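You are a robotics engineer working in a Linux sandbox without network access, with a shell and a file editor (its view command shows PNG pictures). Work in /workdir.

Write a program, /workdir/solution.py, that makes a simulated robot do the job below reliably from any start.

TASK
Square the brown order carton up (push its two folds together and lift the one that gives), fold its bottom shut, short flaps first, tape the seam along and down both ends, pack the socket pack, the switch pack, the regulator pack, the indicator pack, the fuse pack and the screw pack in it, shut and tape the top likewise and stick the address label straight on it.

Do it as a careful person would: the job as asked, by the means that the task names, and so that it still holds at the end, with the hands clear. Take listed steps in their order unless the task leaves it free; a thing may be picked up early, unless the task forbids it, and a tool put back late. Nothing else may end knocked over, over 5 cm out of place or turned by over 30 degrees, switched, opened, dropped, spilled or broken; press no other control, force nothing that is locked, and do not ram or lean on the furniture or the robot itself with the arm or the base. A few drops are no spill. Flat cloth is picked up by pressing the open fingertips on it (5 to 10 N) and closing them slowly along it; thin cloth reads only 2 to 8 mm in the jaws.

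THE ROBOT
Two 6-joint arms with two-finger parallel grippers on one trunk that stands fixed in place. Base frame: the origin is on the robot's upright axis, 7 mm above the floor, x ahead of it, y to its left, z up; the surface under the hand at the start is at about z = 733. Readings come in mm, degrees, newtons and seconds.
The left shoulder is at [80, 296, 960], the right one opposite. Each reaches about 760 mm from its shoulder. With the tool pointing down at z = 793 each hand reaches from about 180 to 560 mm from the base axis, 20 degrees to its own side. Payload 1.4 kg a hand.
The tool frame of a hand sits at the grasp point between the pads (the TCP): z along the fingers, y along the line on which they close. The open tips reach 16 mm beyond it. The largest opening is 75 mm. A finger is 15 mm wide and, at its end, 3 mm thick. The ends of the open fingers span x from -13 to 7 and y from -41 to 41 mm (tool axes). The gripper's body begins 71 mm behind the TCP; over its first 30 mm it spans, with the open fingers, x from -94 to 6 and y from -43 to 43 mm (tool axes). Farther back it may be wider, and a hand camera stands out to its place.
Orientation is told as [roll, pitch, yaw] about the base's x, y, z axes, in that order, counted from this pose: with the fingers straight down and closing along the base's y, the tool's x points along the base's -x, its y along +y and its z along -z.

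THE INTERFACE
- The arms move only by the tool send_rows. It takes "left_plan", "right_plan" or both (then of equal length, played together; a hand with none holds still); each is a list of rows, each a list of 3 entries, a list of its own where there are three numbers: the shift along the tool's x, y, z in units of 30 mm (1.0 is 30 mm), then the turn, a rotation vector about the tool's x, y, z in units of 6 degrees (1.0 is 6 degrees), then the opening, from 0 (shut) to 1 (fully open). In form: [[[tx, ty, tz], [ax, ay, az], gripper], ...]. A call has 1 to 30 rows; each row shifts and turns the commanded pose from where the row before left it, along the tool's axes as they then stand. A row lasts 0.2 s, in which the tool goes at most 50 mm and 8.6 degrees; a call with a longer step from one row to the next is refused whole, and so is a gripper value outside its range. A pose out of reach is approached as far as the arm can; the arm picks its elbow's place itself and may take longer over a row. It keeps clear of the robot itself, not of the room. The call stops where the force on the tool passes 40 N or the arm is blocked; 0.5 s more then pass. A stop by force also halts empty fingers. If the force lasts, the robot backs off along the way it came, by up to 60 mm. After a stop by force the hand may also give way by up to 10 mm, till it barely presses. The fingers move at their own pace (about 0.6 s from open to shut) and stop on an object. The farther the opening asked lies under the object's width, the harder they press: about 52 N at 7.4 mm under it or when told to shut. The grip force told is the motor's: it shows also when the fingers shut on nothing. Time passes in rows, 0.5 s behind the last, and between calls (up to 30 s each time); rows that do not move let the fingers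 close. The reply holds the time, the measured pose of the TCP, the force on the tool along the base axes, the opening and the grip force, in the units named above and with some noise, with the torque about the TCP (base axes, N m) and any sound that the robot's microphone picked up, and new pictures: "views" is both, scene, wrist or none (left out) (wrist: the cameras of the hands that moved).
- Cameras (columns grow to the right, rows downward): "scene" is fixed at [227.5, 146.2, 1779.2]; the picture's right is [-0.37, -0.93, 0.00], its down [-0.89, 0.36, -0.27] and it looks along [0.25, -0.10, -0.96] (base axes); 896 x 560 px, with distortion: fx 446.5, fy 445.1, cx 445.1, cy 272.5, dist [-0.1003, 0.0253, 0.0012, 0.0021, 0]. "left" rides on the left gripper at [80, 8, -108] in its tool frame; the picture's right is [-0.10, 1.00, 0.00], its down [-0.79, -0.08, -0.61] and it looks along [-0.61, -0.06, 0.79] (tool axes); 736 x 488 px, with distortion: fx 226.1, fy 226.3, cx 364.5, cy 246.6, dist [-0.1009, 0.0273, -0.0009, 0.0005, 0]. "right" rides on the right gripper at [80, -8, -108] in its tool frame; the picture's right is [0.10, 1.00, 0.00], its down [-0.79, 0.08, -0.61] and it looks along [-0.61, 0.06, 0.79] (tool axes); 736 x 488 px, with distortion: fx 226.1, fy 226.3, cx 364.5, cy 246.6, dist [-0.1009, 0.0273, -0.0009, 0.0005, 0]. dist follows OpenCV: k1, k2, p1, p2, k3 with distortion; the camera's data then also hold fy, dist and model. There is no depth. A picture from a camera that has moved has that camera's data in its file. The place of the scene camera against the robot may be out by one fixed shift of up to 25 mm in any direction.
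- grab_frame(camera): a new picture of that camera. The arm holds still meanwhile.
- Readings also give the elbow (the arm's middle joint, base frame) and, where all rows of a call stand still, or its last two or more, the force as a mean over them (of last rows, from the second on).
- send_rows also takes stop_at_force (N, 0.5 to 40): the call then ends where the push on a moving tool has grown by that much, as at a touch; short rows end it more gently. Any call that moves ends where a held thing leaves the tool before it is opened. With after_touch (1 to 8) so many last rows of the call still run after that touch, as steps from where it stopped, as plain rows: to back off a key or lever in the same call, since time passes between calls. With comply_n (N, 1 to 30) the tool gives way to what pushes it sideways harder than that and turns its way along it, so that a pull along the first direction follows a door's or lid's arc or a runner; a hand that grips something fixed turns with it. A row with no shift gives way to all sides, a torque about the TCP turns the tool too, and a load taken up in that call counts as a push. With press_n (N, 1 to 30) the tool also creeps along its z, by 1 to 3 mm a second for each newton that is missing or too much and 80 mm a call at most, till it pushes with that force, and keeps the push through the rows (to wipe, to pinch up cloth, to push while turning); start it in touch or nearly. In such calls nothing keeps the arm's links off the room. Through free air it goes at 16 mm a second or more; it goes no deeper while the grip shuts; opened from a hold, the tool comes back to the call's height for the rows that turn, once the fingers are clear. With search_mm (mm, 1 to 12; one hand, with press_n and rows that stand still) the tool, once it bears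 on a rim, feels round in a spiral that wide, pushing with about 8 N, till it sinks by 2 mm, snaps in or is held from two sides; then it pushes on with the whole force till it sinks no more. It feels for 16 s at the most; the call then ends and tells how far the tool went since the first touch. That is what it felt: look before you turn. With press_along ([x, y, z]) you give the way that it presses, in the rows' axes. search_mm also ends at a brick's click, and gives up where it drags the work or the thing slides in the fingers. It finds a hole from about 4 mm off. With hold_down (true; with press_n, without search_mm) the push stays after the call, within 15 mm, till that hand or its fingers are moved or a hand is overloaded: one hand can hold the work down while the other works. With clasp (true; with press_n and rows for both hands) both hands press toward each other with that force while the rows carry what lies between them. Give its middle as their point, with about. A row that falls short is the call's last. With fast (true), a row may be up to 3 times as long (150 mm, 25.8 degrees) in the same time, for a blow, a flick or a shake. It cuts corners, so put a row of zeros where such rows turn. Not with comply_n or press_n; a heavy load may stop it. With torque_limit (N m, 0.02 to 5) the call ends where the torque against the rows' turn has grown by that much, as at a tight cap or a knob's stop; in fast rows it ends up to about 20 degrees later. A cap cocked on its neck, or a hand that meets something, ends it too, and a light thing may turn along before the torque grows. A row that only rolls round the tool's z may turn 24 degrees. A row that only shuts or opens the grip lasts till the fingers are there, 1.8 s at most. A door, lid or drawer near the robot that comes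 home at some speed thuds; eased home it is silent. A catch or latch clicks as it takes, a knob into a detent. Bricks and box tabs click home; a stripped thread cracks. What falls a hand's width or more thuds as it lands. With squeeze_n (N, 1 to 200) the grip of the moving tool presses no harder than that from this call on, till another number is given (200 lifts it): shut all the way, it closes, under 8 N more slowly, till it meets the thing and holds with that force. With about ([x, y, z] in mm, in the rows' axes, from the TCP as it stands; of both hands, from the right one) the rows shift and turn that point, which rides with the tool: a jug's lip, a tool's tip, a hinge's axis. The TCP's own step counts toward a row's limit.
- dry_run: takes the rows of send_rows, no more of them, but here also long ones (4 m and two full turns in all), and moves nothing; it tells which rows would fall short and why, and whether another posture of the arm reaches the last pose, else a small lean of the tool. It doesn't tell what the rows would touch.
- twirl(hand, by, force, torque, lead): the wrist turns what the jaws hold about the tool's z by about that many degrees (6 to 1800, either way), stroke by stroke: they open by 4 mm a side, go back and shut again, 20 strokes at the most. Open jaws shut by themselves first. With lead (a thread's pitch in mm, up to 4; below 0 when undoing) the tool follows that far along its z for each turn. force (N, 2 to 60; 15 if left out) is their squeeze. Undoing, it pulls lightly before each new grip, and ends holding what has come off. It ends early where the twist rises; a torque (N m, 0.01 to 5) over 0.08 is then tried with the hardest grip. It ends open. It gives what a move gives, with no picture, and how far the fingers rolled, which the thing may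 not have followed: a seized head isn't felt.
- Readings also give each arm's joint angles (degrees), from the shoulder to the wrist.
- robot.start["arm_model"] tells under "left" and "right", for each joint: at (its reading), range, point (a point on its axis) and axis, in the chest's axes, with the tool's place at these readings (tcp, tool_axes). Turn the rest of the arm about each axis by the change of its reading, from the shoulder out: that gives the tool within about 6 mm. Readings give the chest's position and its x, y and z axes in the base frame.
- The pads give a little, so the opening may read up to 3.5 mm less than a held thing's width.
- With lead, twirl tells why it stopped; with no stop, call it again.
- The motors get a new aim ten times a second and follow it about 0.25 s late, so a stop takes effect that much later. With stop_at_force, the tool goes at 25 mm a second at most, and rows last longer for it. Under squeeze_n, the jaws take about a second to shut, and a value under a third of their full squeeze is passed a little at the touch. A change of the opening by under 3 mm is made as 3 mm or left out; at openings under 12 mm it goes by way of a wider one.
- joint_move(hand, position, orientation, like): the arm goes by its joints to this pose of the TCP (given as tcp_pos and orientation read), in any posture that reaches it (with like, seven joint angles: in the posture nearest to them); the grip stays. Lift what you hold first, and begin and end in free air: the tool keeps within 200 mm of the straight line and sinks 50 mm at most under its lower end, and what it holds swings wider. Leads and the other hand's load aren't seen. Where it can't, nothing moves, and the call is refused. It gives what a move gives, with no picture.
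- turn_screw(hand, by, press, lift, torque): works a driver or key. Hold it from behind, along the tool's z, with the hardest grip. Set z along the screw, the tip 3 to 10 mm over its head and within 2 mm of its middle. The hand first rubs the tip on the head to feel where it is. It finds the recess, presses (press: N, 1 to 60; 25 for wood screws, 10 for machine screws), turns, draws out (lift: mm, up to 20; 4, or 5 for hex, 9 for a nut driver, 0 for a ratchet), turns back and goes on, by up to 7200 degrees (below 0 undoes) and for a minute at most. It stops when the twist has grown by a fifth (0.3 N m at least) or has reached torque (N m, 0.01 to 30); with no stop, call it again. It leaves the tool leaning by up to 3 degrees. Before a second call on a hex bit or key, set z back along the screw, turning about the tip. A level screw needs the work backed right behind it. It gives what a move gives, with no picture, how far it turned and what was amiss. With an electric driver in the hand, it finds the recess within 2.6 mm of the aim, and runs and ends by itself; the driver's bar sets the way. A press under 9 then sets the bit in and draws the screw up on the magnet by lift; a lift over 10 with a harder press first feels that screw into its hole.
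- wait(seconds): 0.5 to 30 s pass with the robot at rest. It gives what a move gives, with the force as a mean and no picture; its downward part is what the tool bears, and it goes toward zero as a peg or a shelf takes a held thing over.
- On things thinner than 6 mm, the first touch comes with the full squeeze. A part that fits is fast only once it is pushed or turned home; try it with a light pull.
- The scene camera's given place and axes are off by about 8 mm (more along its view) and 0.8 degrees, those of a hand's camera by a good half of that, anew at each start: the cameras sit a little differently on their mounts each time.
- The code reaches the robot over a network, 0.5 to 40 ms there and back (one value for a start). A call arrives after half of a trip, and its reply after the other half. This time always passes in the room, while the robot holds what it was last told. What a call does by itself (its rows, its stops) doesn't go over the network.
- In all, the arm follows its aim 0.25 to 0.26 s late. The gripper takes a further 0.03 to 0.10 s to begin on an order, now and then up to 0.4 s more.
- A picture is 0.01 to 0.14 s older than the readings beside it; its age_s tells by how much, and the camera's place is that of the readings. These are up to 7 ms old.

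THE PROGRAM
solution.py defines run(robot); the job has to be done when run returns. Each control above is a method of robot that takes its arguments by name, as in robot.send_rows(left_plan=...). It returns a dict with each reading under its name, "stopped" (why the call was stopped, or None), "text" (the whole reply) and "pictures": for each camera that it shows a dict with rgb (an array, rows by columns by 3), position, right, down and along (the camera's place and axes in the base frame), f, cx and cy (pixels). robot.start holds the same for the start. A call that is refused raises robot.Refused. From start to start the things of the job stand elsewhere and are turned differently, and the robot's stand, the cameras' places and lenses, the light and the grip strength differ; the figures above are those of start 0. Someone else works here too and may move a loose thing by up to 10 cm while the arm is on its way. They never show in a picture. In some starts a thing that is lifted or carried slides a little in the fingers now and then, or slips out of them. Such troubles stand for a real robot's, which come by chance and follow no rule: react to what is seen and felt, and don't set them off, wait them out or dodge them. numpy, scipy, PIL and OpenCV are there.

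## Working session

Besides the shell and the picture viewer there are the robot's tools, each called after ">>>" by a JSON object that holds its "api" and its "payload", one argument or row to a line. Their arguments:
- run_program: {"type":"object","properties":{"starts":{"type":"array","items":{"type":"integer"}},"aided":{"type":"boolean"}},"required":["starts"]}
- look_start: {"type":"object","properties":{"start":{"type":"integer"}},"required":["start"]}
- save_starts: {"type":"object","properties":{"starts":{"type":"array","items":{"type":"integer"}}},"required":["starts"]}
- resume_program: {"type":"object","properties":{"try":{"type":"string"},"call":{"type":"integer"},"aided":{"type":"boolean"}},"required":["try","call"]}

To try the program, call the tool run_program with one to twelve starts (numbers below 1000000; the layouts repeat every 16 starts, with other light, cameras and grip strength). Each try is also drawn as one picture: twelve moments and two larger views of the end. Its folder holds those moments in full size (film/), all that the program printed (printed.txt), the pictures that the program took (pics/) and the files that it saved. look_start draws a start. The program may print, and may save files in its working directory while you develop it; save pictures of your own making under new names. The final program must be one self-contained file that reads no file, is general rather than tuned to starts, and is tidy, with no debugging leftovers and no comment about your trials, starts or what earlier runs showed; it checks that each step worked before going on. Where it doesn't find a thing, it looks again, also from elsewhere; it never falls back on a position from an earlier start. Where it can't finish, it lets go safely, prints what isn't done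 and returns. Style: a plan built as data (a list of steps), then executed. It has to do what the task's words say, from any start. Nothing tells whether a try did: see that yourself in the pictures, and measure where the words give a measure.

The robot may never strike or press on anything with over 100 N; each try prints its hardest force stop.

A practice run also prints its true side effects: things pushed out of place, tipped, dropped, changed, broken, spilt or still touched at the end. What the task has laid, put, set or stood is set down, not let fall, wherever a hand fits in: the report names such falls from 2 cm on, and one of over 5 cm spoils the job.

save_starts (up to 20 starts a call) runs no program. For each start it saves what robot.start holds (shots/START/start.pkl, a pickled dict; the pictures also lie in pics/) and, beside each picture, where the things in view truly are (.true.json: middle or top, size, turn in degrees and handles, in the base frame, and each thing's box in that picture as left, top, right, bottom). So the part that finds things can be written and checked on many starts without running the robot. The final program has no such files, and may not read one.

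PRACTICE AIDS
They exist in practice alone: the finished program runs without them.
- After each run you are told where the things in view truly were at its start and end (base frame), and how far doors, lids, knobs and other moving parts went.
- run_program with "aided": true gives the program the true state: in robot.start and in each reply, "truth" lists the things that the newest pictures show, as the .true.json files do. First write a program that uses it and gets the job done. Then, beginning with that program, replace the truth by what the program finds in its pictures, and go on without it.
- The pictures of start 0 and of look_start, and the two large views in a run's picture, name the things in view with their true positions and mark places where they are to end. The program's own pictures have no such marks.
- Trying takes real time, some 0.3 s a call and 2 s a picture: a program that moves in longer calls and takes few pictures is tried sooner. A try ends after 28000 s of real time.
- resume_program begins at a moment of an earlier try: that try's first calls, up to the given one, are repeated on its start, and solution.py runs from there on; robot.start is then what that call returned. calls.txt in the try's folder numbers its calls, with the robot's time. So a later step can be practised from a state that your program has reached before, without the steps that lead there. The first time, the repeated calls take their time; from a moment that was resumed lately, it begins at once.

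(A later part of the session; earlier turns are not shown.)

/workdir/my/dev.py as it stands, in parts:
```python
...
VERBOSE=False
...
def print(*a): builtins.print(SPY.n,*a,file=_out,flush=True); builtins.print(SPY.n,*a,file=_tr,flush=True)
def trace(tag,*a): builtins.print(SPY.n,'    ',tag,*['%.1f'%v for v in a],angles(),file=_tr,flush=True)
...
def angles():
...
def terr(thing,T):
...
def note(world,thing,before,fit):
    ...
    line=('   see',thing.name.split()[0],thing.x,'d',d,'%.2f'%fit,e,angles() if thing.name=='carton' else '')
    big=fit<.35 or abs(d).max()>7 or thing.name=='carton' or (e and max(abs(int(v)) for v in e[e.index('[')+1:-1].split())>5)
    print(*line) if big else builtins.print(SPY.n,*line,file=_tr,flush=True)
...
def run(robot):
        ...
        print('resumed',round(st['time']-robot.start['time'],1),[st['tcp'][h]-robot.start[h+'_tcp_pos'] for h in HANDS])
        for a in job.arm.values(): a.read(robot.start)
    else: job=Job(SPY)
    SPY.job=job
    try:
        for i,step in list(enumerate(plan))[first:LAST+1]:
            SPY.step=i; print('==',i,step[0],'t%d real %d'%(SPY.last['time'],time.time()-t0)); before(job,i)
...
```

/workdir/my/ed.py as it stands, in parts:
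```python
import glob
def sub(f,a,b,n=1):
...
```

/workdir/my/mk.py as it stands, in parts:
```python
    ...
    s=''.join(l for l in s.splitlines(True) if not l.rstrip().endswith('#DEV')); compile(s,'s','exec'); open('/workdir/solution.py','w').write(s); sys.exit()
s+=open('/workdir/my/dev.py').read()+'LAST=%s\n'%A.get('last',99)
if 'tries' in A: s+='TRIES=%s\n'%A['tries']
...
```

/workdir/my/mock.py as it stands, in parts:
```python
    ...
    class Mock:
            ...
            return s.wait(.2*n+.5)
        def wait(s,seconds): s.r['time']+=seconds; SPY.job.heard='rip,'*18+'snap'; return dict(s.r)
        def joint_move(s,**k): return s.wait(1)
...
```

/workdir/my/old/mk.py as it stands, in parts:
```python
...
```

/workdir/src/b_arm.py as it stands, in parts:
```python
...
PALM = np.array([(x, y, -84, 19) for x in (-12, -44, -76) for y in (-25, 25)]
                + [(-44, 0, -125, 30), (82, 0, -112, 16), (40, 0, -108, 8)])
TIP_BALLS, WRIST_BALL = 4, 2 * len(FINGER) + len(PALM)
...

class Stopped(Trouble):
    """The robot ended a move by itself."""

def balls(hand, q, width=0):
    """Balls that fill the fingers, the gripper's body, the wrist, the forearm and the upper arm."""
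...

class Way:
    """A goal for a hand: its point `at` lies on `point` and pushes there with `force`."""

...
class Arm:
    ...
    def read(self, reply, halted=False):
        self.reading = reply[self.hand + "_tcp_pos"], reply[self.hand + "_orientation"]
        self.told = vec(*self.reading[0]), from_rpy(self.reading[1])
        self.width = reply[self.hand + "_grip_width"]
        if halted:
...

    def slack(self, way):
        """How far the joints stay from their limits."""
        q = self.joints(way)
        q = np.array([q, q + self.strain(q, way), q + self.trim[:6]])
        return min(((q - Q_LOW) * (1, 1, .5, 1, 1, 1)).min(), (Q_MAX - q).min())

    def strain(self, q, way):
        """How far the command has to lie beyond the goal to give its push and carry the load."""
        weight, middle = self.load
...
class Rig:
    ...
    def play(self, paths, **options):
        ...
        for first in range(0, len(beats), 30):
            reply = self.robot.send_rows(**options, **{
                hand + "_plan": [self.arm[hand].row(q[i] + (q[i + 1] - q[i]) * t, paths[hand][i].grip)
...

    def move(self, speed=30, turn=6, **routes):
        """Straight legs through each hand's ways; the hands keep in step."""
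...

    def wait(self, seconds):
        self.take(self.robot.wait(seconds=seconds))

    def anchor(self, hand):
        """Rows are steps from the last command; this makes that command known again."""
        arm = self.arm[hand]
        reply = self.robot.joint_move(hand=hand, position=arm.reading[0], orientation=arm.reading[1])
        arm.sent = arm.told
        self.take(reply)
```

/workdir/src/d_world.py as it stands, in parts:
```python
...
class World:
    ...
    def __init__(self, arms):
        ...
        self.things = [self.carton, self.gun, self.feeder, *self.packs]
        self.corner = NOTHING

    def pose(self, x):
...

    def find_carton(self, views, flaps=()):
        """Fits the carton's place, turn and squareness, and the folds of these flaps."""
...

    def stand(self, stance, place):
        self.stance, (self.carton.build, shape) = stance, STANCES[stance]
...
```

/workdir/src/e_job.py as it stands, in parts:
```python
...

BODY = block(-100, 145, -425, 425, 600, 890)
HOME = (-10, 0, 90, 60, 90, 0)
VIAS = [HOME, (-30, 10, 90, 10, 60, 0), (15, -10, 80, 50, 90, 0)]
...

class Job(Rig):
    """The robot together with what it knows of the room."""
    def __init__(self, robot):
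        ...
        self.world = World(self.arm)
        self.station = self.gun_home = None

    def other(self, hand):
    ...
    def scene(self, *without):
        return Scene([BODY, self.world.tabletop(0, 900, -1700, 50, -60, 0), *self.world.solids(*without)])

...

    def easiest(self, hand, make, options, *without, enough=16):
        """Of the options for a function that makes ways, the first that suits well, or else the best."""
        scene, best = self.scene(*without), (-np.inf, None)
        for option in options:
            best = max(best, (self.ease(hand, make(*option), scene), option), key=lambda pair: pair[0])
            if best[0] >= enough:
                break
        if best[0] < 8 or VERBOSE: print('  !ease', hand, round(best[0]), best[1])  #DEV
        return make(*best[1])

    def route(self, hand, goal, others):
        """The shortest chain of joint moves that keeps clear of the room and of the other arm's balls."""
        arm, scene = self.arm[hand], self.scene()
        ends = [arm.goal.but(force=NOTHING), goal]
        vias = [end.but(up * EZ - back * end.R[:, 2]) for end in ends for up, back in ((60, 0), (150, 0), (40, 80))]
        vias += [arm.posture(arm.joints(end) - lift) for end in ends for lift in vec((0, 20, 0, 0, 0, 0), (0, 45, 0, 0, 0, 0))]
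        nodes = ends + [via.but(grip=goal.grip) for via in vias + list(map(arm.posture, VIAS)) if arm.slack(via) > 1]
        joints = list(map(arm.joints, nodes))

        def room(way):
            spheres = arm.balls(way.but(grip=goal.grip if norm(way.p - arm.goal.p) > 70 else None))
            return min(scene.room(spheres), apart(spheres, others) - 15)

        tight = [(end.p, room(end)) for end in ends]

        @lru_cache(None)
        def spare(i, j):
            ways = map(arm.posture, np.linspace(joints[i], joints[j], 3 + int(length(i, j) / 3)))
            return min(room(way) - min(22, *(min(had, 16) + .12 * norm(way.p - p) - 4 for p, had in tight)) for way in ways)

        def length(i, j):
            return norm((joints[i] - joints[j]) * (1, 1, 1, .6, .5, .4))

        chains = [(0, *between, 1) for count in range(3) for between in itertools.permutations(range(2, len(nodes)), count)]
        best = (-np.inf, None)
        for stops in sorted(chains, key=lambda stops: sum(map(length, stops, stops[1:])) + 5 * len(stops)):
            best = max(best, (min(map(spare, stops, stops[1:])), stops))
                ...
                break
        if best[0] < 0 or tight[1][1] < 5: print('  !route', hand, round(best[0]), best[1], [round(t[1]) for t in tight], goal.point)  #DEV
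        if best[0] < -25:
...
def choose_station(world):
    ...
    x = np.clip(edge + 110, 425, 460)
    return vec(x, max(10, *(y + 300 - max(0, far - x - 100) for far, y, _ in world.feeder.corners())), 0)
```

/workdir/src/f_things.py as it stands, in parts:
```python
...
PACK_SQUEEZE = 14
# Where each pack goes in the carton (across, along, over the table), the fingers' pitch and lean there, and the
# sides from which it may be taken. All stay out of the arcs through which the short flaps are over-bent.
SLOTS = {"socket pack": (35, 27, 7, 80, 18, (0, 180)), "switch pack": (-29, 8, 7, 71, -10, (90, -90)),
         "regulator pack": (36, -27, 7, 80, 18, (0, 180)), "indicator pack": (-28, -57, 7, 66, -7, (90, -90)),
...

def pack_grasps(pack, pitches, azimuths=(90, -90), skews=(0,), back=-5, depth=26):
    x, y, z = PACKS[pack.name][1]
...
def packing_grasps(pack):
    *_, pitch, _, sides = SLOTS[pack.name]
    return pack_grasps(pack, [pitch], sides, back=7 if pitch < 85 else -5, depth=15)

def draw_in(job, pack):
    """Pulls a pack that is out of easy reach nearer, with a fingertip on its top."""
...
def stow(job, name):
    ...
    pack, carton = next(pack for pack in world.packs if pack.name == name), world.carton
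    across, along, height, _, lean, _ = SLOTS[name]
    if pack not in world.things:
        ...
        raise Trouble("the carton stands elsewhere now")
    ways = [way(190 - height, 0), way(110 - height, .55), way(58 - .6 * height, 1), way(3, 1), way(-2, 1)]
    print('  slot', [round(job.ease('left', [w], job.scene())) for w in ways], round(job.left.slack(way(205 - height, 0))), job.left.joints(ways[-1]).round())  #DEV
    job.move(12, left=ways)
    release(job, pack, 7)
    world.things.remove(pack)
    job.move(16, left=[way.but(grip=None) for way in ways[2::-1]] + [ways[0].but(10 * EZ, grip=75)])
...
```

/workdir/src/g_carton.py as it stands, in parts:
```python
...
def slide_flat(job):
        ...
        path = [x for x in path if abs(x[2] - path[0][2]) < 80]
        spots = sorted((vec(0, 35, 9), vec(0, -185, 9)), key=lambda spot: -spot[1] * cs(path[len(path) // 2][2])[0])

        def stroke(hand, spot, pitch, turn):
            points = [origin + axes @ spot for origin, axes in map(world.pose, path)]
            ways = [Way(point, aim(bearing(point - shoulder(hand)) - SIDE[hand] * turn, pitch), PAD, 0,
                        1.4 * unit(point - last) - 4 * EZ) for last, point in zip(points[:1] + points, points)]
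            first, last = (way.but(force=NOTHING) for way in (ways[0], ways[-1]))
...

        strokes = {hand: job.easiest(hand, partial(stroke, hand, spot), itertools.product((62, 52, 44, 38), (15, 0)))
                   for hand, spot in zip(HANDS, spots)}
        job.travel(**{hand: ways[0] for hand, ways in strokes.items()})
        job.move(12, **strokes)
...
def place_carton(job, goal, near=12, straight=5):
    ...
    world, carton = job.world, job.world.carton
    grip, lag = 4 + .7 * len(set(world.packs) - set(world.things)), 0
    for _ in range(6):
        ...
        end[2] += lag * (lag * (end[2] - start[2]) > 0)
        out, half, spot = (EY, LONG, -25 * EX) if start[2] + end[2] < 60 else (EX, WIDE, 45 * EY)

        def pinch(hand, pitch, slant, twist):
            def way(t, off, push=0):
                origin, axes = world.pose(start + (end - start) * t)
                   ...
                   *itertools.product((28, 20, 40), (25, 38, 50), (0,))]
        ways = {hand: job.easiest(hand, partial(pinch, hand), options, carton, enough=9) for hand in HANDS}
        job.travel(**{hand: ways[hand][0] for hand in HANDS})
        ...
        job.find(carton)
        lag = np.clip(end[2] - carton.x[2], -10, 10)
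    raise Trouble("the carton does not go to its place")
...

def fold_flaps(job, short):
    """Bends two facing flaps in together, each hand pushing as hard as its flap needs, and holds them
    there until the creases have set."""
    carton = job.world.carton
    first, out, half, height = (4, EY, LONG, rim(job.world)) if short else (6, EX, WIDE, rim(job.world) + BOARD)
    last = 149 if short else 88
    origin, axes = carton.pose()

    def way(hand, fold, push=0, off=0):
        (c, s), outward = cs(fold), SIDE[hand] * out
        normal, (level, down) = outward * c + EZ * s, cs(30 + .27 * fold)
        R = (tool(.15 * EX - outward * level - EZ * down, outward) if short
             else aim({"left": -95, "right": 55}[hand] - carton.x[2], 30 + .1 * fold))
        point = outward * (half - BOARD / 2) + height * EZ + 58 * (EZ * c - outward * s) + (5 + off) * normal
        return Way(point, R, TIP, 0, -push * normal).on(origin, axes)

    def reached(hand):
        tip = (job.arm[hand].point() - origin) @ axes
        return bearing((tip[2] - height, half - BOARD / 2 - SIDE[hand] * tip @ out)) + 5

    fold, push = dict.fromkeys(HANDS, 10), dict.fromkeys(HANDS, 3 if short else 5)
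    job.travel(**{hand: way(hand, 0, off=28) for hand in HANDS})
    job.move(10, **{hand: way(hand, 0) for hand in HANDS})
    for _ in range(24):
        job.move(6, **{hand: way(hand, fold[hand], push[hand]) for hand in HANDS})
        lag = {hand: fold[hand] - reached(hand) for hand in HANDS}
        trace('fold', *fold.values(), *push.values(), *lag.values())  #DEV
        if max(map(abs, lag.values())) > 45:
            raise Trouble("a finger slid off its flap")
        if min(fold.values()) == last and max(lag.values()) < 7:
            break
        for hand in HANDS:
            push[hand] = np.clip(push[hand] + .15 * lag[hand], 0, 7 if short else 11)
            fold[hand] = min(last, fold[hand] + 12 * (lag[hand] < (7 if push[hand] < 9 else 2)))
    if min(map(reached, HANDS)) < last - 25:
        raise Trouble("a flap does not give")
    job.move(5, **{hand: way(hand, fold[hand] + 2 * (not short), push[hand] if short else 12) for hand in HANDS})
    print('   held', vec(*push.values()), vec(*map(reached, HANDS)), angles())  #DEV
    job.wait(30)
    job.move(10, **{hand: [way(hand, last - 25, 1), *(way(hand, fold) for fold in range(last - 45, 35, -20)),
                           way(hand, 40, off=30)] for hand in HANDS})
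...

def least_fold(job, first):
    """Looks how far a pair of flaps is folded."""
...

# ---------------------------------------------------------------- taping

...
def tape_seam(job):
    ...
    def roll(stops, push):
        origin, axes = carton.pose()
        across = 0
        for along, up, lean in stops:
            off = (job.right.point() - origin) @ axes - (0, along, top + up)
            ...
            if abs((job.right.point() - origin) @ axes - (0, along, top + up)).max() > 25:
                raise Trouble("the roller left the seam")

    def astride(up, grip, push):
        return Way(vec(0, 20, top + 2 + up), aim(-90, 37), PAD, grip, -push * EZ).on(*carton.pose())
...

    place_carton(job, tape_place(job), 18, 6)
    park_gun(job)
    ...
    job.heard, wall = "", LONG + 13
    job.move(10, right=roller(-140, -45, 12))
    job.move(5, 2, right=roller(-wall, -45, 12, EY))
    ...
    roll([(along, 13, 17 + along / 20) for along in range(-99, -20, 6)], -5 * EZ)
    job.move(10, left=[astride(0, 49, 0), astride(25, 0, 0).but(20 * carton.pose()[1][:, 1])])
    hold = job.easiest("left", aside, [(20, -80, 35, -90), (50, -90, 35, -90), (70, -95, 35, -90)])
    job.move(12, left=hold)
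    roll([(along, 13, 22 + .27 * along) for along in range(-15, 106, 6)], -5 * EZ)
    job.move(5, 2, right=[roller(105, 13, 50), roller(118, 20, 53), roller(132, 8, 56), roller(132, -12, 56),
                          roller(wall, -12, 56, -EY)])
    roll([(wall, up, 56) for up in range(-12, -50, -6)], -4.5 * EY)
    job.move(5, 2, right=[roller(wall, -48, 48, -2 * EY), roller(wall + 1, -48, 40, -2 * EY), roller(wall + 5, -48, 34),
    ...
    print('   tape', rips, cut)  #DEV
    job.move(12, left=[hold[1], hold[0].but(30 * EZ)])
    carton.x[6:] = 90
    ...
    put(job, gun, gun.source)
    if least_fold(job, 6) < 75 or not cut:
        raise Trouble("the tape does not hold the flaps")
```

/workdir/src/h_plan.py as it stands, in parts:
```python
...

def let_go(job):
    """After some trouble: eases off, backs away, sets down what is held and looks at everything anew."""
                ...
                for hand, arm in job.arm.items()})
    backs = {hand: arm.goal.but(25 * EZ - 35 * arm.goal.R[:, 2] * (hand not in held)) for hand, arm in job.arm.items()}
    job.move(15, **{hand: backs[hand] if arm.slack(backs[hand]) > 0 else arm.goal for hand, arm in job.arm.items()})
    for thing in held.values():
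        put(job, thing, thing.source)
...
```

```bash
cd /workdir/my; cat > e1.py <<'EOF'
from ed import *
# --- body guard, refusals, anchoring
sub('b','''class Way:
''','''# The trunk and the shoulders, with the margin that the robot keeps from them.
BODY = [block(-100, 168, -436, 436, 600, 864), block(-100, 145, -425, 425, 600, 890),
        *(prism(disc(*shoulder(hand)[:2], 70, 8), 600, 1025) for hand in HANDS)]
GUARD = Scene(BODY)


class Way:
''')
cut('b','    def slack(','    def strain(','''    def slack(self, way):
        """How far the joints stay from their limits and, at 2 mm to a degree, the hand from the robot's body."""
        q = self.joints(way)
        q = np.array([q + self.strain(q, way), q, q + self.trim[:6]])
        hand = balls(self.hand, q[0], self.width if way.grip is None else way.grip)[:WRIST_BALL + 3]
        return min(((q - Q_LOW) * (1, 1, .5, 1, 1, 1)).min(), (Q_MAX - q).min(), GUARD.room(hand) / 2)

''')
sub('b','''        self.reading = reply[self.hand + "_tcp_pos"], reply[self.hand + "_orientation"]
        self.told = vec(*self.reading[0]), from_rpy(self.reading[1])
''','''        self.reading = {"position": reply[self.hand + "_tcp_pos"], "orientation": reply[self.hand + "_orientation"],
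                        "like": reply[self.hand + "_joint angles"]}
        self.told = vec(*self.reading["position"]), from_rpy(self.reading["orientation"])
''')
cut('b','            reply = self.robot.send_rows(**options','    def move(','''            reply = self.call("send_rows", **options, **{
                hand + "_plan": [self.arm[hand].row(q[i] + (q[i + 1] - q[i]) * t, paths[hand][i].grip)
                                 for i, t in beats[first:first + 30]] for hand, q in aims.items()})
        return reply

    def call(self, control, **arguments):
        try:
            reply = getattr(self.robot, control)(**arguments)
        except self.robot.Refused as refusal:
            for arm in self.arm.values():
                arm.sent = arm.told
            raise Trouble(f"the robot refused a move: {refusal}") from None
        self.heard += "".join(line for line in reply["text"].splitlines() if line.startswith("heard"))
        stopped = reply["stopped"] or ("out of reach" in reply["text"] and "a pose was out of reach")
        for arm in self.arm.values():
            arm.read(reply, bool(stopped))
        if stopped:
            raise Trouble(stopped)
        return reply

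''')
cut('b','    def wait(',None,'''    def wait(self, seconds):
        self.call("wait", seconds=seconds)

    def anchor(self):
        """Rows are steps from the last command; this makes that command known again after a stop."""
        for hand, arm in self.arm.items():
            arm.sent = arm.told
            self.call("joint_move", hand=hand, **arm.reading)
''')
cut('b','class Stopped(','def balls(','')
sub('e','BODY = block(-100, 145, -425, 425, 600, 890)\n','')
sub('e','Scene([BODY, ','Scene([*BODY, ')
cut('h','    backs = {hand','    for thing in held.values()','''    job.move(15, **{hand: retreat(arm, hand not in held) for hand, arm in job.arm.items()})
    job.anchor()
''')
sub('h','def let_go(job):','''def retreat(arm, empty):
    """A pose a little above the hand's present one and, where it can be, back along its fingers."""
    ways = [arm.goal.but(shift) for shift in (25 * EZ - 35 * empty * arm.goal.R[:, 2], 35 * EZ, 35 * EZ + 20 * EX)]
    return max(ways, key=lambda way: min(2, arm.slack(way)))


def let_go(job):''')
# --- flaps that may stand anyhow are fitted with the carton
cut('d','    def find_carton(','    def stand(','''    def find_carton(self, views):
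        """Fits the carton's place, turn and squareness, and the folds of its loose flaps."""
        carton = self.carton
        stiff = self.stance == UPRIGHT or self.stance == UPTURNED and carton.x[4] > 60
        steps = vec(25, 25, 12, 20 if self.stance == LYING else .9 if stiff else 4,
                    *(30 if i in self.loose else .01 for i in range(4, 8)))[:len(carton.x)]
        cover(carton, views, "brown", steps)
        fit = refine(carton, views, self.things, spread=vec(15, 15, 10, *steps[3:] / 5))
        if stiff:
            carton.x[3] = np.clip(carton.x[3], 87, 93)
        return fit

''')
sub('d','        self.corner = NOTHING\n','        self.corner, self.loose = NOTHING, ()\n')
cut('g','def least_fold(','# ---------------------------------------------------------------- taping','''def folds(job, first):
    """Looks how far a pair of flaps is folded."""
    job.world.loose = first, first + 1
    job.find(job.world.carton)
    return job.world.carton.x[first:first + 2].copy()


def settle(job):
    """From now on the flaps count as standing where they were last seen."""
    job.world.loose = ()
    job.world.carton.x[4:] = np.minimum(job.world.carton.x[4:], 90)


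''')
cut('g','def fold_flaps(','def folds(','''def fold_flaps(job, short):
    """Bends two facing flaps in together, so that their pushes cancel, and holds them until the creases have set."""
    carton = job.world.carton
    first, out, half, height = (4, EY, LONG, rim(job.world)) if short else (6, EX, WIDE, rim(job.world) + BOARD)
    last, most = (149, 7) if short else (88, 14)

    def way(hand, fold, push=0, off=0):
        (c, s), outward = cs(fold), SIDE[hand] * out
        normal, (level, down) = outward * c + EZ * s, cs(30 + .27 * fold)
        R = (tool(.15 * EX - outward * level - EZ * down, outward) if short
             else aim({"left": -85, "right": 65}[hand] - carton.x[2], 13))
        point = outward * (half - BOARD / 2) + height * EZ + 58 * (EZ * c - outward * s) + (5 + off) * normal
        return Way(point, R, TIP, 0, -push * normal).on(*carton.pose())

    def reached(hand):
        origin, axes = carton.pose()
        tip = (job.arm[hand].point() - origin) @ axes
        return bearing((tip[2] - height, half - BOARD / 2 - SIDE[hand] * tip @ out)) + 5

    def bend(hands, fold):
        push = np.full(len(hands), 3.0 if short else 5.0)
        job.move(10, **{hand: way(hand, fold) for hand in hands})
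        fold = min(last, fold + 10)
        for _ in range(30):
            job.move(6, **{hand: way(hand, fold, force) for hand, force in zip(hands, push)})
            lag = fold - vec(*map(reached, hands))
            trace('fold', fold, *push, *lag)  #DEV
            if abs(lag).max() > 35:
                raise Trouble("a finger slid off its flap")
            lag += (lag.mean() - lag) * max(0, cs(fold)[0]) ** 2
            if fold > last - 10 * short and ((lag < 7) & (fold == last) | (push == most)).all():
                break
            push = np.clip(push + .15 * lag, 1, most)
            fold = min(last, fold + 12 * (lag.mean() < (7 if push.max() < 9 else 4) or fold > 125))
        if min(map(reached, hands)) < last - (27 if short else 12):
            raise Trouble("a flap does not give")
        if not short:
            job.move(5, **{hand: way(hand, 90, 12) for hand in hands})
        print('   held', push, vec(*map(reached, hands)), angles())  #DEV

    place_carton(job, job.station if short else tape_place(job), 20, 6)
    start = dict(zip(HANDS, np.clip(folds(job, first), 0, last) if job.world.loose else carton.x[first:]))
    job.travel(**{hand: way(hand, start[hand], off=28) for hand in HANDS})
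    job.world.loose = first, first + 1
    if abs(start["left"] - start["right"]) < 25:
        bend(HANDS, min(start.values()))
    else:
        for hand in sorted(HANDS, key=start.get, reverse=True):
            bend([hand], start[hand])
    job.wait(30)
    job.move(10, **{hand: [way(hand, last - 25, 1), *(way(hand, fold) for fold in range(last - 45, 35, -20)),
                           way(hand, 40, off=30)] for hand in HANDS})
    carton.x[first:first + 2] = 90 if short else 55
    if folds(job, first).min() < (68 if short else 35):
        raise Trouble("a flap sprang back")
    settle(job)


''')
sub('g','''    if least_fold(job, 6) < 75 or not cut:
        raise Trouble("the tape does not hold the flaps")''','''    if folds(job, 6).min() < 75 or not cut:
        raise Trouble("the tape does not hold the flaps")
    if min(job.taped - (2, 11, 2)) < 0:
        raise Trouble("the tape has not stuck all the way")
    job.taped = NOTHING
    settle(job)''')
sub('e','        self.station = self.gun_home = None\n','        self.station, self.gun_home, self.taped = None, None, NOTHING\n')
sub('g','''        origin, axes = carton.pose()
        across = 0
''','''        """Gives the number of times that tape was heard to come off the roll."""
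        origin, axes = carton.pose()
        across, job.heard = 0, ""
''')
sub('g','''                raise Trouble("the roller left the seam")
''','''                raise Trouble("the roller left the seam")
        return job.heard.count("rip")
''')
sub('g','''        across, job.heard = 0, ""
''','''        across = 0
''')
sub('g','''        return job.heard.count("rip")
''','''        heard, job.heard = job.heard, ""
        return heard.count("rip")
''')
cut('g','    job.move(10, right=roller(-140, -45, 12))','    job.move(10, left=[astride(0, 49, 0)','''    job.move(10, right=roller(-140, -52, 10))
    job.move(5, 2, right=roller(-wall, -52, 10, EY))
    rips = EX * roll([(-wall, up, 12.5 + up / 20) for up in range(-52, -9, 7)], 4.5 * EY)
    job.move(5, 2, right=[roller(-wall, -10, 12), roller(-129, 8, 12), roller(-118, 19, 12), roller(-102, 18, 12),
                          roller(-102, 13, 12, -EZ)])
    rips += EY * roll([(along, 13, 17 + along / 20) for along in range(-102, -20, 6)], -5 * EZ)
''')
sub('g','    roll([(along, 13, 22 + .27 * along) for along in range(-15, 106, 6)], -5 * EZ)','    rips += EY * roll([(along, 13, 22 + .27 * along) for along in range(-21, 106, 6)], -5 * EZ)')
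cut('g','    roll([(wall, up, 56)','    job.move(12, left=[hold[1]','''    rips += EZ * roll([(wall, up, 56) for up in range(-12, -55, -6)], -4.5 * EY)
    job.move(5, 2, right=[roller(wall, -54, 48, -2 * EY), roller(wall + 1, -54, 40, -2 * EY), roller(wall + 5, -54, 34),
                          roller(150, -45, 40), roller(150, 45, 40)])
    job.taped, cut = job.taped + rips, "snap" in job.heard
    print('   tape %d %d %d' % tuple(rips), cut)  #DEV
''')
sub('g','    place_carton(job, tape_place(job), 18, 6)','    place_carton(job, tape_place(job), 24, 8)')
# --- carton placing with feedback on the lag
cut('g','    grip, lag = 4 +','        out, half, spot =','''    grip, lag = 4 + .7 * len(set(world.packs) - set(world.things)), NOTHING
    for slips in range(6):
        start, end = carton.x[:3].copy(), goal.copy()
        if norm((goal - start)[:2]) < near + 2 * slips and abs(goal[2] - start[2]) < straight:
            return
        if (start[2] - 30) * (goal[2] - 30) < 0 and abs(start[2] - 30) > 5:
            end[2] = 30
        end += lag * (lag * (end - start) > 0)
''')
sub('g','        lag = np.clip(end[2] - carton.x[2], -10, 10)','        lag = np.clip(end - carton.x[:3], -10, 10)')
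# --- packing
cut('f','SLOTS = {','def pack_grasps','''SLOTS = {"socket pack": (34, 25, 5, 80, 16, (0, 180)), "switch pack": (-30, 4, 5, 71, -10, (90, -90)),
         "regulator pack": (35, -27, 5, 80, 16, (0, 180)), "indicator pack": (-28, -57, 7, 66, -7, (90, -90)),
         "fuse pack": (29, 4, 49, 89, 14, (0, 180)), "screw pack": (-32, 7, 49, 89, -12, (90, -90))}


''')
sub('f','way(3, 1), way(-2, 1)]','way(3, 1), way(-1, 1).but(force=-1.5 * EZ)]')
sub('f','''    release(job, pack, 7)
''','''    print('   down', (job.left.point() - ways[-1].point) @ carton.pose()[1], terr(pack, now()))  #DEV
    release(job, pack, 7)
''')
sub('/workdir/my/dev.py',"big=fit<.35 or abs(d).max()>7 or thing.name=='carton' or","big=fit<.35 and not thing.holder or abs(d).max()>12 or")
sub('/workdir/my/dev.py',"        for a in job.arm.values(): a.read(robot.start)\n","""        for a in job.arm.values(): a.read(robot.start)
        J=Job(SPY)
        for o,n in [(job,J),(job.world,J.world)]+[(a,b) for a in job.world.packs+job.world.things for b in J.world.things if a.name==b.name]:
            for k,v in vars(n).items(): vars(o).setdefault(k,v)
""")
EOF
cp -r ../src /tmp/src_079; python3 e1.py && python3 mk.py tries=3 mock=0,7 2>&1 | grep -vE "slot|park|draw|l20|l5-|r4-c|took|down|stage" | cut -c1-150 | tail -60; cat mock.py | cut -c1-220 | tail -32
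```

```text
--- layout 0
1 move the tape gun aside: there is no free place for the tape gun
end == end t46 real 1
Traceback (most recent call last):
  File "/workdir/my/mock.py", line 45, in <module>
    try: run(Mock())
         ~~~^^^^^^^^
  File "/workdir/solution.py", line 2050, in run
    if not carry_out(job,step): print('FAILED'); return
           ~~~~~~~~~^^^^^^^^^^
  File "/workdir/solution.py", line 1952, in carry_out
    let_go(job)
    ~~~~~~^^^^^
  File "/workdir/solution.py", line 1932, in let_go
    job.move(**{hand: arm.goal.but(grip=arm.width + 15 if hand not in held and arm.width > arm.grip + 5 else None)
    ~~~~~~~~^^^^^^^^^^^^^^^^^^^^^^^^^^^^^^^^^^^^^^^^^^^^^^^^^^^^^^^^^^^^^^^^^^^^^^^^^^^^^^^^^^^^^^^^^^^^^^^^^^^^^^
  File "/workdir/solution.py", line 435, in move
    self.play(paths)
    ~~~~~~~~~^^^^^^^
  File "/workdir/my/mock.py", line 32, in _play
    W=job.world; S={'body':Scene([BODY]),'wall':Scene(W.solids()[:1]),'table':Scene([W.tabletop(0,900,-1700,0,-60,0)]),**{t.name:Scene([s for _,s in t
                           ~~~~~^^^^^^^^
  File "/workdir/solution.py", line 239, in __init__
    normals, offsets = zip(*map(faces, solids))
                       ~~~^^^^^^^^^^^^^^^^^^^^^
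  File "/workdir/solution.py", line 101, in faces
    low, high = solid
    ^^^^^^^^^
ValueError: too many values to unpack (expected 2)
            return s.wait(.2*n+.5)
        def wait(s,seconds): s.r['time']+=seconds; SPY.job.heard='rip,'*18+'snap'; return dict(s.r)
        def joint_move(s,**k): return s.wait(1)
    def _survey(W,views):
        W.level,X,tr,W.board.x,W.corner=pickle.load(open(f'/tmp/cal{L}.pkl','rb'))
        for t,x in zip(W.things,X): t.x=x
        for a,x in zip(W.arms.values(),tr): a.trim=x
    World.survey=_survey; World.find=lambda *a,**k:True; World.balance=lambda s,v:v; holds=lambda *a:True; refine=lambda *a,**k:1; note=lambda *a:0; cover=lambda *a,**k:0
    Job.shoot=lambda s,*h:(s.pictures(h),list(h))[1]
    if os.path.exists('/workdir/my/mockx.py'): exec(open('/workdir/my/mockx.py').read())
    def _play(job,paths,old=Rig.play,**k):
        if SPY.step:
            W=job.world; S={'body':Scene([BODY]),'wall':Scene(W.solids()[:1]),'table':Scene([W.tabletop(0,900,-1700,0,-60,0)]),**{t.name:Scene([s for _,s in t.parts()]) for t in W.things+[W.board] if not t.holder and not
            for i in range(max(map(len,paths.values()))):
                B={h:a.balls(paths[h][min(i,len(paths[h])-1)] if h in paths else a.goal) for h,a in job.arm.items()}
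                v={'hands':apart(*B.values())-10}
                for h in paths:
                    for n,sc in S.items():
                        if sc.room(B[h][4:ARM_BALLS])<2: j=min(range(4,ARM_BALLS),key=lambda j:sc.room(B[h][j:j+1])); v[f'{h[0]}{j}-{n}']=sc.room(B[h][j:j+1])
                for n,x in v.items(): worst[n]=min(worst.get(n,99),x)
            bad={n:round(x) for n,x in worst.items() if x<2 and n not in('r6-tape gun','r7-tape gun','l4-carton')}
            seen=job.__dict__.setdefault('bad',{}); bad={n:x for n,x in bad.items() if x<seen.get((SPY.step,n),9)-2}; seen.update({(SPY.step,n):x for n,x in bad.items()})
            if bad: print('  !near',*['%s %d'%k for k in sorted(bad.items(),key=lambda k:k[1])[:3]])
        return old(job,paths,**k)
    Rig.play=_play
    try: run(Mock())
    finally:
        step=''; builtins.print('--- layout',L); shown=0
        for l in open('out.txt'):
            l=l.rstrip().split(' ',1)[1]
            if l.startswith('=='): step=l.split()[1]
            if (os.environ.get('V') or not l.startswith(('== ','   ','  stage')) or step=='end') and shown<int(os.environ.get('N',30)): builtins.print(step,l[:170]); shown+=1
```

```bash
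cd /workdir/my; cat > e1.py <<'EOF'
from ed import *
cut('b','    def slack(','    def strain(','''    def leeway(self, q, grip):
        """How far the hand stays from where the robot would stop it for its own body's sake."""
        return GUARD.room(balls(self.hand, q, self.width if grip is None else grip)[:WRIST_BALL + 3])

    def slack(self, way):
        """How far the joints stay from their limits, and the hand from the body."""
        q = self.joints(way)
        q = np.array([q + self.strain(q, way), q, q + self.trim[:6]])
        return min(((q - Q_LOW) * (1, 1, .5, 1, 1, 1)).min(), (Q_MAX - q).min(), self.leeway(q[0], way.grip))

''')
cut('b','# The trunk and','class Way','''# The trunk; and the trunk and the shoulders with the margin that the robot keeps from them.
BODY = block(-100, 145, -425, 425, 600, 890)
GUARD = Scene([BODY, block(-100, 167, -435, 435, 600, 862),
               *(prism(disc(*shoulder(hand)[:2], 70, 8), 600, 1025) for hand in HANDS)])


''')
sub('e','Scene([*BODY, ','Scene([BODY, ')
cut('e','        def room(way):','        def length(i, j)','''        def room(way):
            grip = goal.grip if norm(way.p - arm.goal.p) > 70 else None
            spheres = arm.balls(way.but(grip=grip))
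            return min(scene.room(spheres), apart(spheres, others) - 15, arm.leeway(arm.joints(way), grip) + 8)

        tight = [(end.p, room(end)) for end in ends]

        @lru_cache(None)
        def spare(i, j):
            ways = map(arm.posture, np.linspace(joints[i], joints[j], 3 + int(length(i, j) / 3)))
            return min(room(way) - min(22, *(min(had, 16) + .12 * norm(way.p - p) - 4 for p, had in tight)) for way in ways)

''')
sub('/workdir/my/mock.py',"                for h in paths:\n","                for h in paths:\n                    w=paths[h][min(i,len(paths[h])-1)]; q=job.arm[h].joints(w); v[h[0]+'-guard']=job.arm[h].leeway(q+job.arm[h].strain(q,w),w.grip)\n")
EOF
python3 e1.py; grep -q "joint angles" mock.py || sed -i "s/def joint_move(s,\*\*k): return s.wait(1)/def joint_move(s,**k): return s.wait(1)/" mock.py; sed -n 1,19p mock.py | cut -c1-200; python3 mk.py tries=3 mock=0,7 2>&1 | grep -vE "slot|park|draw|l20|l5-|r4-c|took|down|stage" | cut -c1-150 | tail -50
```

```text
"""Flow mock: beliefs are true, arms follow their goals."""
import sys,os,pickle,resource,time
src=open('/workdir/solution.py').read()
for L in [int(a) for a in sys.argv[1:]]:
    os.makedirs(f'/tmp/mock{L}',exist_ok=True); os.chdir(f'/tmp/mock{L}')
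    exec(compile(src,'/workdir/solution.py','exec')); STATES=[]; TRIES=1; VERBOSE=os.environ.get('V')
    def to_rpy(R): M=R@DOWN; return [bearing((M[2,2],M[2,1])),-math.degrees(math.asin(np.clip(M[2,0],-1,1))),bearing(M[:,0])]
    class Mock:
        class Refused(Exception): pass
        def __init__(s): s.start=pickle.load(open(f'/workdir/shots/{L}/start.pkl','rb')); s.r=dict(s.start,stopped=None,text='',pictures={}); s.r.pop('truth',0); s.start=dict(s.r)
        def send_rows(s,**k):
            for h,a in SPY.job.arm.items():
                for t,r,g in k.get(h+'_plan',[]):
                    assert np.linalg.norm(t)*30<=50 and np.linalg.norm(r)*6<=8.6; s.r[h+'_grip_width']=g*75
                if h+'_plan' in k:
                    q=a.q_goal+(ik(h,*a.sent)-a.q_goal)*FLEX/(1+FLEX); p,R=fk(h,q)
                    if h=='right' and norm(a.goal.force)>14: p=p+10*unit(a.goal.force)
                    s.r[h+'_tcp_pos'],s.r[h+'_orientation']=p.tolist(),to_rpy(R); n=len(k[h+'_plan'])
--- layout 0
1   !route right 4 (0, 1) [55, 4] [587 -322 822]
end == end t242 real 3
Traceback (most recent call last):
  File "/workdir/my/mock.py", line 46, in <module>
    try: run(Mock())
         ~~~^^^^^^^^
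  File "/workdir/solution.py", line 2054, in run
    if not carry_out(job,step): print('FAILED'); return
           ~~~~~~~~~^^^^^^^^^^
  File "/workdir/solution.py", line 1951, in carry_out
    action(job, *arguments)
    ~~~~~~^^^^^^^^^^^^^^^^^
  File "/workdir/solution.py", line 1620, in roll_over
    snap(job)  #DEV
    ~~~~^^^^^
  File "/workdir/solution.py", line 1980, in snap
    def snap(job): job.take(job.robot.send_rows(left_plan=[[[0,0,0],[0,0,0],job.left.grip/75]],views='scene')); SPY.log.append(dict(n=SPY.n,truth=now(
                   ^^^^^^^^
AttributeError: 'Job' object has no attribute 'take'. Did you mean: 'taped'?
```

```bash
cd /workdir/my; cat > e1.py <<'EOF'
from ed import *
sub('g','    snap(job)  #DEV\n','')
sub('/workdir/my/dev.py',"job.take(job.robot.send_rows(left_plan=[[[0,0,0],[0,0,0],job.left.grip/75]],views='scene'))","job.call('send_rows',left_plan=[[[0,0,0],[0,0,0],job.left.grip/75]],views='scene')")
EOF
python3 e1.py; cat > mo.sh <<'EOF'
#!/bin/bash
cd /workdir/my; N=${N:-60} python3 mk.py tries=3 mock=$1 "${@:2}" 2>&1 | grep -vE "slot|park |draw |l20|l5-c|l8-c|l9-c|r4-c|r5-c|took|down |stage" | cut -c1-150 | tail -${T:-50}
EOF
chmod +x mo.sh; ./mo.sh 0,7
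```

```text
--- layout 0
1   !route right 4 (0, 1) [55, 4] [587 -322 822]
9   !route right -6 (0, 2, 6, 1) [22, 66] [182 -203 1123]
16   !near l17-carton 0
23   !route right -6 (0, 2, 8, 1) [32, 66] [182 -203 1123]
end == end t1187 real 22
--- layout 7
3   !ease left -100 (62, 15)
3   !near l-guard 0
9   !ease left 8 (40, 50, 0)
12   !ease left 2 (40, 50, 0)
15   !near r6-carton -13
16   !near l17-carton 0
23   !ease left 8 (40, 50, 0)
23   !route right -7 (0, 2, 7, 1) [32, 67] [184 -200 1126]
26   !ease left -13 (40, 50, 0)
end == end t1184 real 22
```

```bash
cd /workdir/my; cat > e1.py <<'EOF'
from ed import *
cut('e','    def easiest(','    def route(','''    def easiest(self, hand, make, options, *without, enough=16):
        """Of the options for a function that makes ways, the first that suits well, or else the best."""
        scene = self.scene(*without)
        ease, ways = first_good(((self.ease(hand, ways, scene), ways) for ways in itertools.starmap(make, options)), enough)
        if ease < 8 or VERBOSE: print('  !ease', hand, round(ease))  #DEV
        return ways

    def easiest_pair(self, make, shared, options, *without, enough=16):
        """The same for both hands, which also have to agree on one of the shared options."""
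        scene = self.scene(*without)

        def pair(choice):
            eases, ways = zip(*(first_good(((self.ease(hand, ways, scene), ways) for option in options
                                            for ways in [make(hand, choice, *option)]), enough) for hand in HANDS))
            return min(eases), dict(zip(HANDS, ways))

        ease, ways = first_good(map(pair, shared), enough)
        if ease < 8 or VERBOSE: print('  !ease', round(ease), [(w[0].point, round(-57 * math.asin(w[0].R[2, 2]))) for w in ways.values()])  #DEV
        return ways

''')
sub('e','class Job(Rig):','''def first_good(rated, enough):
    """Of pairs of a rating and a choice, the first that is good enough, or else the best."""
    best = (-np.inf, None)
    for pair in rated:
        best = max(best, pair, key=lambda entry: entry[0])
        if best[0] >= enough:
            break
    return best


class Job(Rig):''')
cut('e','        best = (-np.inf, None)\n        for stops in','        if best[0] < 0 or tight','''        chains.sort(key=lambda stops: sum(map(length, stops, stops[1:])) + 5 * len(stops))
        best = first_good(((min(map(spare, stops, stops[1:])), stops) for stops in chains), 0)
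''')
cut('g','        spots = sorted((vec(0, 35','            ways = [Way(point','''        spots = sorted((vec(0, 35, 9), vec(0, -185, 9)), key=lambda spot: -spot[1] * cs(path[len(path) // 2][2])[0])

        def stroke(hand, skew, pitch, turn):
            spot = spots[HANDS.index(hand)] + SIDE[hand] * skew * EX
            points = [origin + axes @ spot for origin, axes in map(world.pose, path)]
''')
cut('g','        strokes = {hand: job.easiest','        job.travel(**{hand: ways[0] for hand, ways in strokes','''        strokes = job.easiest_pair(stroke, (0, 40, -40, 80, -80), [*itertools.product((62, 52, 44, 38), (15, 0))], enough=12)
''')
cut('g','        if (start[2] - 30) *','            def way(t, off','''        if (start[2] - 30) * (goal[2] - 30) < 0 and abs(start[2] - 30) > 5:
            end = vec(*max(start, goal, key=lambda x: x[2])[:2], 30)
        end += lag * (lag * (end - start) > 0)
        out, half, spots = ((EY, LONG, (-25 * EX, NOTHING, 25 * EX)) if start[2] + end[2] < 60
                            else (EX, WIDE, (45 * EY, 20 * EY, 70 * EY)))

        def pinch(hand, spot, pitch, slant, twist):
''')
sub('g','ways = {hand: job.easiest(hand, partial(pinch, hand), options, carton, enough=9) for hand in HANDS}','ways = job.easiest_pair(pinch, spots, options, carton, enough=9)')
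EOF
python3 e1.py; V=1 T=300 N=400 ./mo.sh 7,4 | grep -E "!ease [0-9-]|!near|layout|end|Error" | cut -c1-130; cat > s9.py <<'EOF'
from s3 import *
for al,p,b in((4,71,7),(4,77,7),(4,83,7),(4,80,0),(4,89,-5)):
  for l in (-10,-14):
    w=way('switch',-30,al,5,p,l,-90,b); print(al,p,b,l,round(ev(w)),why(w)[::2],round(S.room(job.left.balls(w)[17:18])))
EOF
python3 s9.py
```

```text
--- layout 7
3   !ease 41 [(array([322, 200, 790]), 62), (array([386, -25, 790]), 62)]
9   !ease 16 [(array([400, 172, 896]), 28), (array([400, -121, 896]), 13)]
9   !ease 13 [(array([487, 112, 896]), 13), (array([293, 0, 896]), 28)]
12   !ease 13 [(array([427, 127, 896]), 13), (array([306, -60, 896]), 28)]
12   !ease 16 [(array([330, 110, 896]), 28), (array([477, -144, 896]), 13)]
15   !ease 17 [(array([400, 172, 824]), 13), (array([400, -121, 824]), 13)]
15   !near r6-carton -13
16   !near l17-carton 0
21   !ease 12 [(array([385, 222, 824]), 13), (array([385, -72, 824]), 13)]
23   !ease 10 [(array([400, 172, 824]), 28), (array([400, -121, 824]), 28)]
23   !ease 14 [(array([487, 112, 824]), 40), (array([293, 0, 824]), 28)]
26   !ease 14 [(array([427, 127, 824]), 40), (array([306, -60, 824]), 28)]
26   !ease 10 [(array([330, 110, 824]), 28), (array([477, -144, 824]), 28)]
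end == end t1183 real 22
--- layout 4
3   !ease 31 [(array([559, 218, 807]), 62), (array([348, 156, 807]), 62)]
9   !ease 11 [(array([400, 158, 913]), 28), (array([400, -135, 913]), 13)]
9   !ease 18 [(array([499, 84, 913]), 13), (array([306, -27, 913]), 28)]
12   !ease 18 [(array([448, 108, 913]), 13), (array([327, -79, 913]), 28)]
12   !ease 11 [(array([330, 104, 913]), 28), (array([477, -150, 913]), 13)]
15   !ease 16 [(array([400, 158, 841]), 13), (array([400, -135, 841]), 13)]
16   !near l17-carton 0
21   !ease 18 [(array([385, 222, 841]), 13), (array([385, -72, 841]), 13)]
23   !ease 9 [(array([400, 158, 841]), 28), (array([400, -135, 841]), 13)]
23   !ease 12 [(array([499, 84, 841]), 13), (array([306, -27, 841]), 28)]
26   !ease 12 [(array([448, 108, 841]), 13), (array([327, -79, 841]), 28)]
26   !ease 9 [(array([330, 104, 841]), 28), (array([477, -150, 841]), 28)]
end == end t1127 real 21
4 71 7 -10 0 [(0, 17, 'lf'), (5, 5, 'nf')] 0
4 71 7 -14 -2 [(-2, 20, 'ff'), (8, 17, 'lw')] 0
4 77 7 -10 -10 [(-10, 17, 'lf'), (5, 5, 'nf')] -10
4 77 7 -14 -10 [(-10, 17, 'lf'), (13, 5, 'nf')] -10
4 83 7 -10 -14 [(-14, 17, 'lf'), (5, 7, 'nf')] -14
4 83 7 -14 -14 [(-14, 17, 'lf'), (12, 7, 'nf')] -14
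4 80 0 -10 -13 [(-13, 17, 'lf'), (6, 5, 'nf')] -13
4 80 0 -14 -13 [(-13, 17, 'lf'), (13, 5, 'nf')] -13
4 89 -5 -10 -9 [(-9, 20, 'ff'), (5, 5, 'nf')] 11
4 89 -5 -14 -14 [(-14, 20, 'ff'), (11, 7, 'nf')] 11
```

```bash
cd /workdir/my; python3 - <<'EOF'
from ed import *
sub('b','(82, 0, -112, 16), (40, 0, -108, 8)]','(82, 0, -112, 16), (52, 0, -118, 14)]')
EOF
cat > s4.py <<'EOF'
import s3
from s3 import *
base=list(parts); bn=list(names)
def arrange(*A):
  parts[:]=base; names[:]=bn; print()
  for a in A:
    s3.S=Scene(parts)
    R=sorted(((min(8,ev(way(*a[:4],p,l,a[4],b)))-.2*abs(l)-.1*abs(b)-.1*max(0,p-85),p,l,b) for p in range(56,104,3) for l in range(-21,22,3) if l*a[1]>=0 for b in(-12,-6,0,7) if a[2]+b+82*cs(p)[1]+127*cs(p)[0]<110),reverse=True)
    for e,p,l,b in R[:2]: w=way(*a[:4],p,l,a[4],b); print(a,p,l,b,round(ev(w)),why(w)[:3])
    x,y,z=next(v[1] for k,v in PACKS.items() if k.startswith(a[0])); x,y=(x,y) if a[4] else (y,x)
    parts.append(carton.pose()[0]+vec(*a[1:4])+block(-x/2,x/2,-y/2,y/2,0,z)); names.append(a[0])
arrange(('socket',34,25,5,0),('switch',-30,6,5,-90),('reg',34,-27,5,0),('ind',-28,-57,7,-90),('fuse',29,0,49,0),('screw',-32,3,49,-90))
EOF
python3 s4.py
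```

```text
('socket', 34, 25, 5, 0) 95 18 -6 4 [(4, 17, 'lf'), (5, 20, 'rf'), (7, 6, 'ff')]
('socket', 34, 25, 5, 0) 95 18 -12 5 [(5, 20, 'rf'), (7, 6, 'ff'), (7, 6, 'fw')]
('switch', -30, 6, 5, -90) 89 -6 0 -2 [(-2, 7, 'nf'), (-2, 7, 'nw'), (-1, 5, 'nf')]
('switch', -30, 6, 5, -90) 86 -6 -6 -2 [(-2, 7, 'nf'), (-2, 7, 'nw'), (-1, 5, 'nf')]
('reg', 34, -27, 5, 0) 77 18 0 10 [(10, 4, 'ff'), (10, 4, 'fw'), (10, 8, 'rf')]
('reg', 34, -27, 5, 0) 74 18 -6 9 [(9, 8, 'rf'), (9, 9, 'rf'), (9, 9, 'rw')]
('ind', -28, -57, 7, -90) 65 -6 0 -1 [(-1, 20, 'ff'), (0, 5, 'nw'), (1, 7, 'nf')]
('ind', -28, -57, 7, -90) 56 -6 0 -1 [(-1, 5, 'nw'), (-1, 20, 'ff'), (1, 7, 'nf')]
('fuse', 29, 0, 49, 0) 89 18 0 10 [(10, 17, 'lf'), (11, 6, 'ff'), (12, 4, 'ff')]
('fuse', 29, 0, 49, 0) 92 18 0 10 [(10, 6, 'ff'), (12, 4, 'ff'), (12, 14, 'rf')]
('screw', -32, 3, 49, -90) 89 -12 -6 8 [(8, 7, 'nf'), (9, 5, 'nf'), (12, 9, 'nf')]
('screw', -32, 3, 49, -90) 92 -12 0 8 [(8, 7, 'nf'), (9, 5, 'nf'), (10, 7, 'nw')]
```

```bash
cd /workdir/my; python3 - <<'EOF'
from ed import *
cut('f','# Where each pack goes','def pack_grasps','''# Where each pack goes in the carton (across, along, over the table); the fingers' pitch, lean and place on it; and the
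# sides from which it may be taken. All stay out of the arcs through which the short flaps are over-bent.
SLOTS = {"socket pack": (34, 26, 5, 95, 16, -8, (0, 180)), "switch pack": (-30, 6, 5, 71, -10, -5, (90, -90)),
         "regulator pack": (34, -27, 5, 77, 16, 0, (0, 180)), "indicator pack": (-28, -57, 7, 66, -7, 7, (90, -90)),
         "fuse pack": (29, 3, 49, 89, 15, -3, (0, 180)), "screw pack": (-32, 6, 49, 89, -12, -5, (90, -90))}


''')
cut('f','    *_, pitch, _, sides = SLOTS','def draw_in','''    *_, pitch, _, back, sides = SLOTS[pack.name]
    return pack_grasps(pack, [pitch], sides, back=back, depth=15)


''')
sub('f','across, along, height, _, lean, _ = SLOTS[name]','across, along, height, _, lean, *_ = SLOTS[name]')
EOF
python3 mk.py tries=3; (N=60 OMP_NUM_THREADS=1 python3 mock.py 0 1 2 3 4 5 6 7 > /tmp/m1.txt 2>&1 &  N=60 OMP_NUM_THREADS=1 python3 mock.py 8 9 10 11 12 13 14 15 > /tmp/m2.txt 2>&1; wait); cat /tmp/m1.txt /tmp/m2.txt | grep -vE "slot|park |draw |l20|l5-c|l8-c|l9-c|r4-c|r5-c|r6-c|took|down |stage|== end|\[18. -20. 11" | cut -c1-120
```

```text
--- layout 0
1   !route right 4 (0, 1) [55, 4] [587 -322 822]
16   !near l17-carton -10
--- layout 1
16   !near l17-carton -10
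--- layout 2
16   !near l17-carton -10
--- layout 3
16   !near l17-carton -10
--- layout 4
16   !near l17-carton -10
23   !route left -3 (0, 2, 7, 1) [15, 67] [189 190 1143]
--- layout 5
1   !route right 1 (0, 3, 1) [46, 1] [379 -326 840]
9   !route right -2 (0, 2, 9, 1) [32, 66] [185 -197 1138]
11   !route right 4 (0, 2, 5, 1) [33, 1] [379 -327 839]
16   !near l17-carton -10
23   !route right -3 (0, 2, 8, 1) [32, 67] [185 -197 1138]
25   !route right 4 (0, 2, 1) [33, 1] [379 -327 839]
--- layout 6
16   !near l17-carton -10
--- layout 7
16   !near l17-carton -10
--- layout 8
16   !near l17-carton -10
--- layout 9
16   !near l17-carton -10
--- layout 10
14   !route right -1 (0, 5, 1) [14, 67] [189 -191 1126]
16   !near l17-carton -10
--- layout 11
9   !route right -1 (0, 2, 9, 1) [32, 67] [207 -193 1139]
13   !route right -1 (0, 2, 5, 1) [16, 57] [208 -183 1139]
14   !route right -2 (0, 2, 5, 1) [15, 55] [213 -180 1139]
16   !near l17-carton -10
23   !route right -2 (0, 2, 9, 1) [32, 67] [207 -193 1139]
--- layout 12
16   !near l17-carton -10
--- layout 13
16   !near l17-carton -10
--- layout 14
16   !near l17-carton -10
--- layout 15
6   !near r17-label feeder 1
9   !route right -4 (0, 2, 6, 1) [18, 66] [186 -196 1135]
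13   !near r18-label feeder -4
14   !near r18-label feeder -4 r17-label feeder 1
16   !near l17-carton -10
23   !route right -4 (0, 2, 9, 1) [32, 67] [186 -196 1135]
```

```bash
cd /workdir/my; python3 - <<'EOF'
from ed import *
sub('f','"switch pack": (-30, 6, 5, 71, -10, -5,','"switch pack": (-29, 6, 5, 88, -7, -5,')
sub('e','y + 300 - max','y + 310 - max')
EOF
./mo.sh 15 | grep -v route
```

```text
--- layout 15
6   !limit left [-1 56 69 91 15 -100] [454 163 879]
6   !limit left [-1 57 70 89 15 -100] [454 163 875]
16   !near l7-carton 1
end == end t1113 real 22
```

```bash
cd /workdir/my; sed -i 's/y + 310 - max/y + 305 - max/' ../src/e_job.py; python3 - <<'EOF'
from off import *
N=[e['n'] for e in log('078_start19')['shots'] if 'job' in e][-4:]; print(N)
os.system(f'cd /workdir/my; python3 v1.py 078_start19 {N[1]}l {N[1]}r {N[2]}l {N[2]}r {N[3]}l {N[3]}r')
EOF
```

```text
[554, 560, 562, 574]
```

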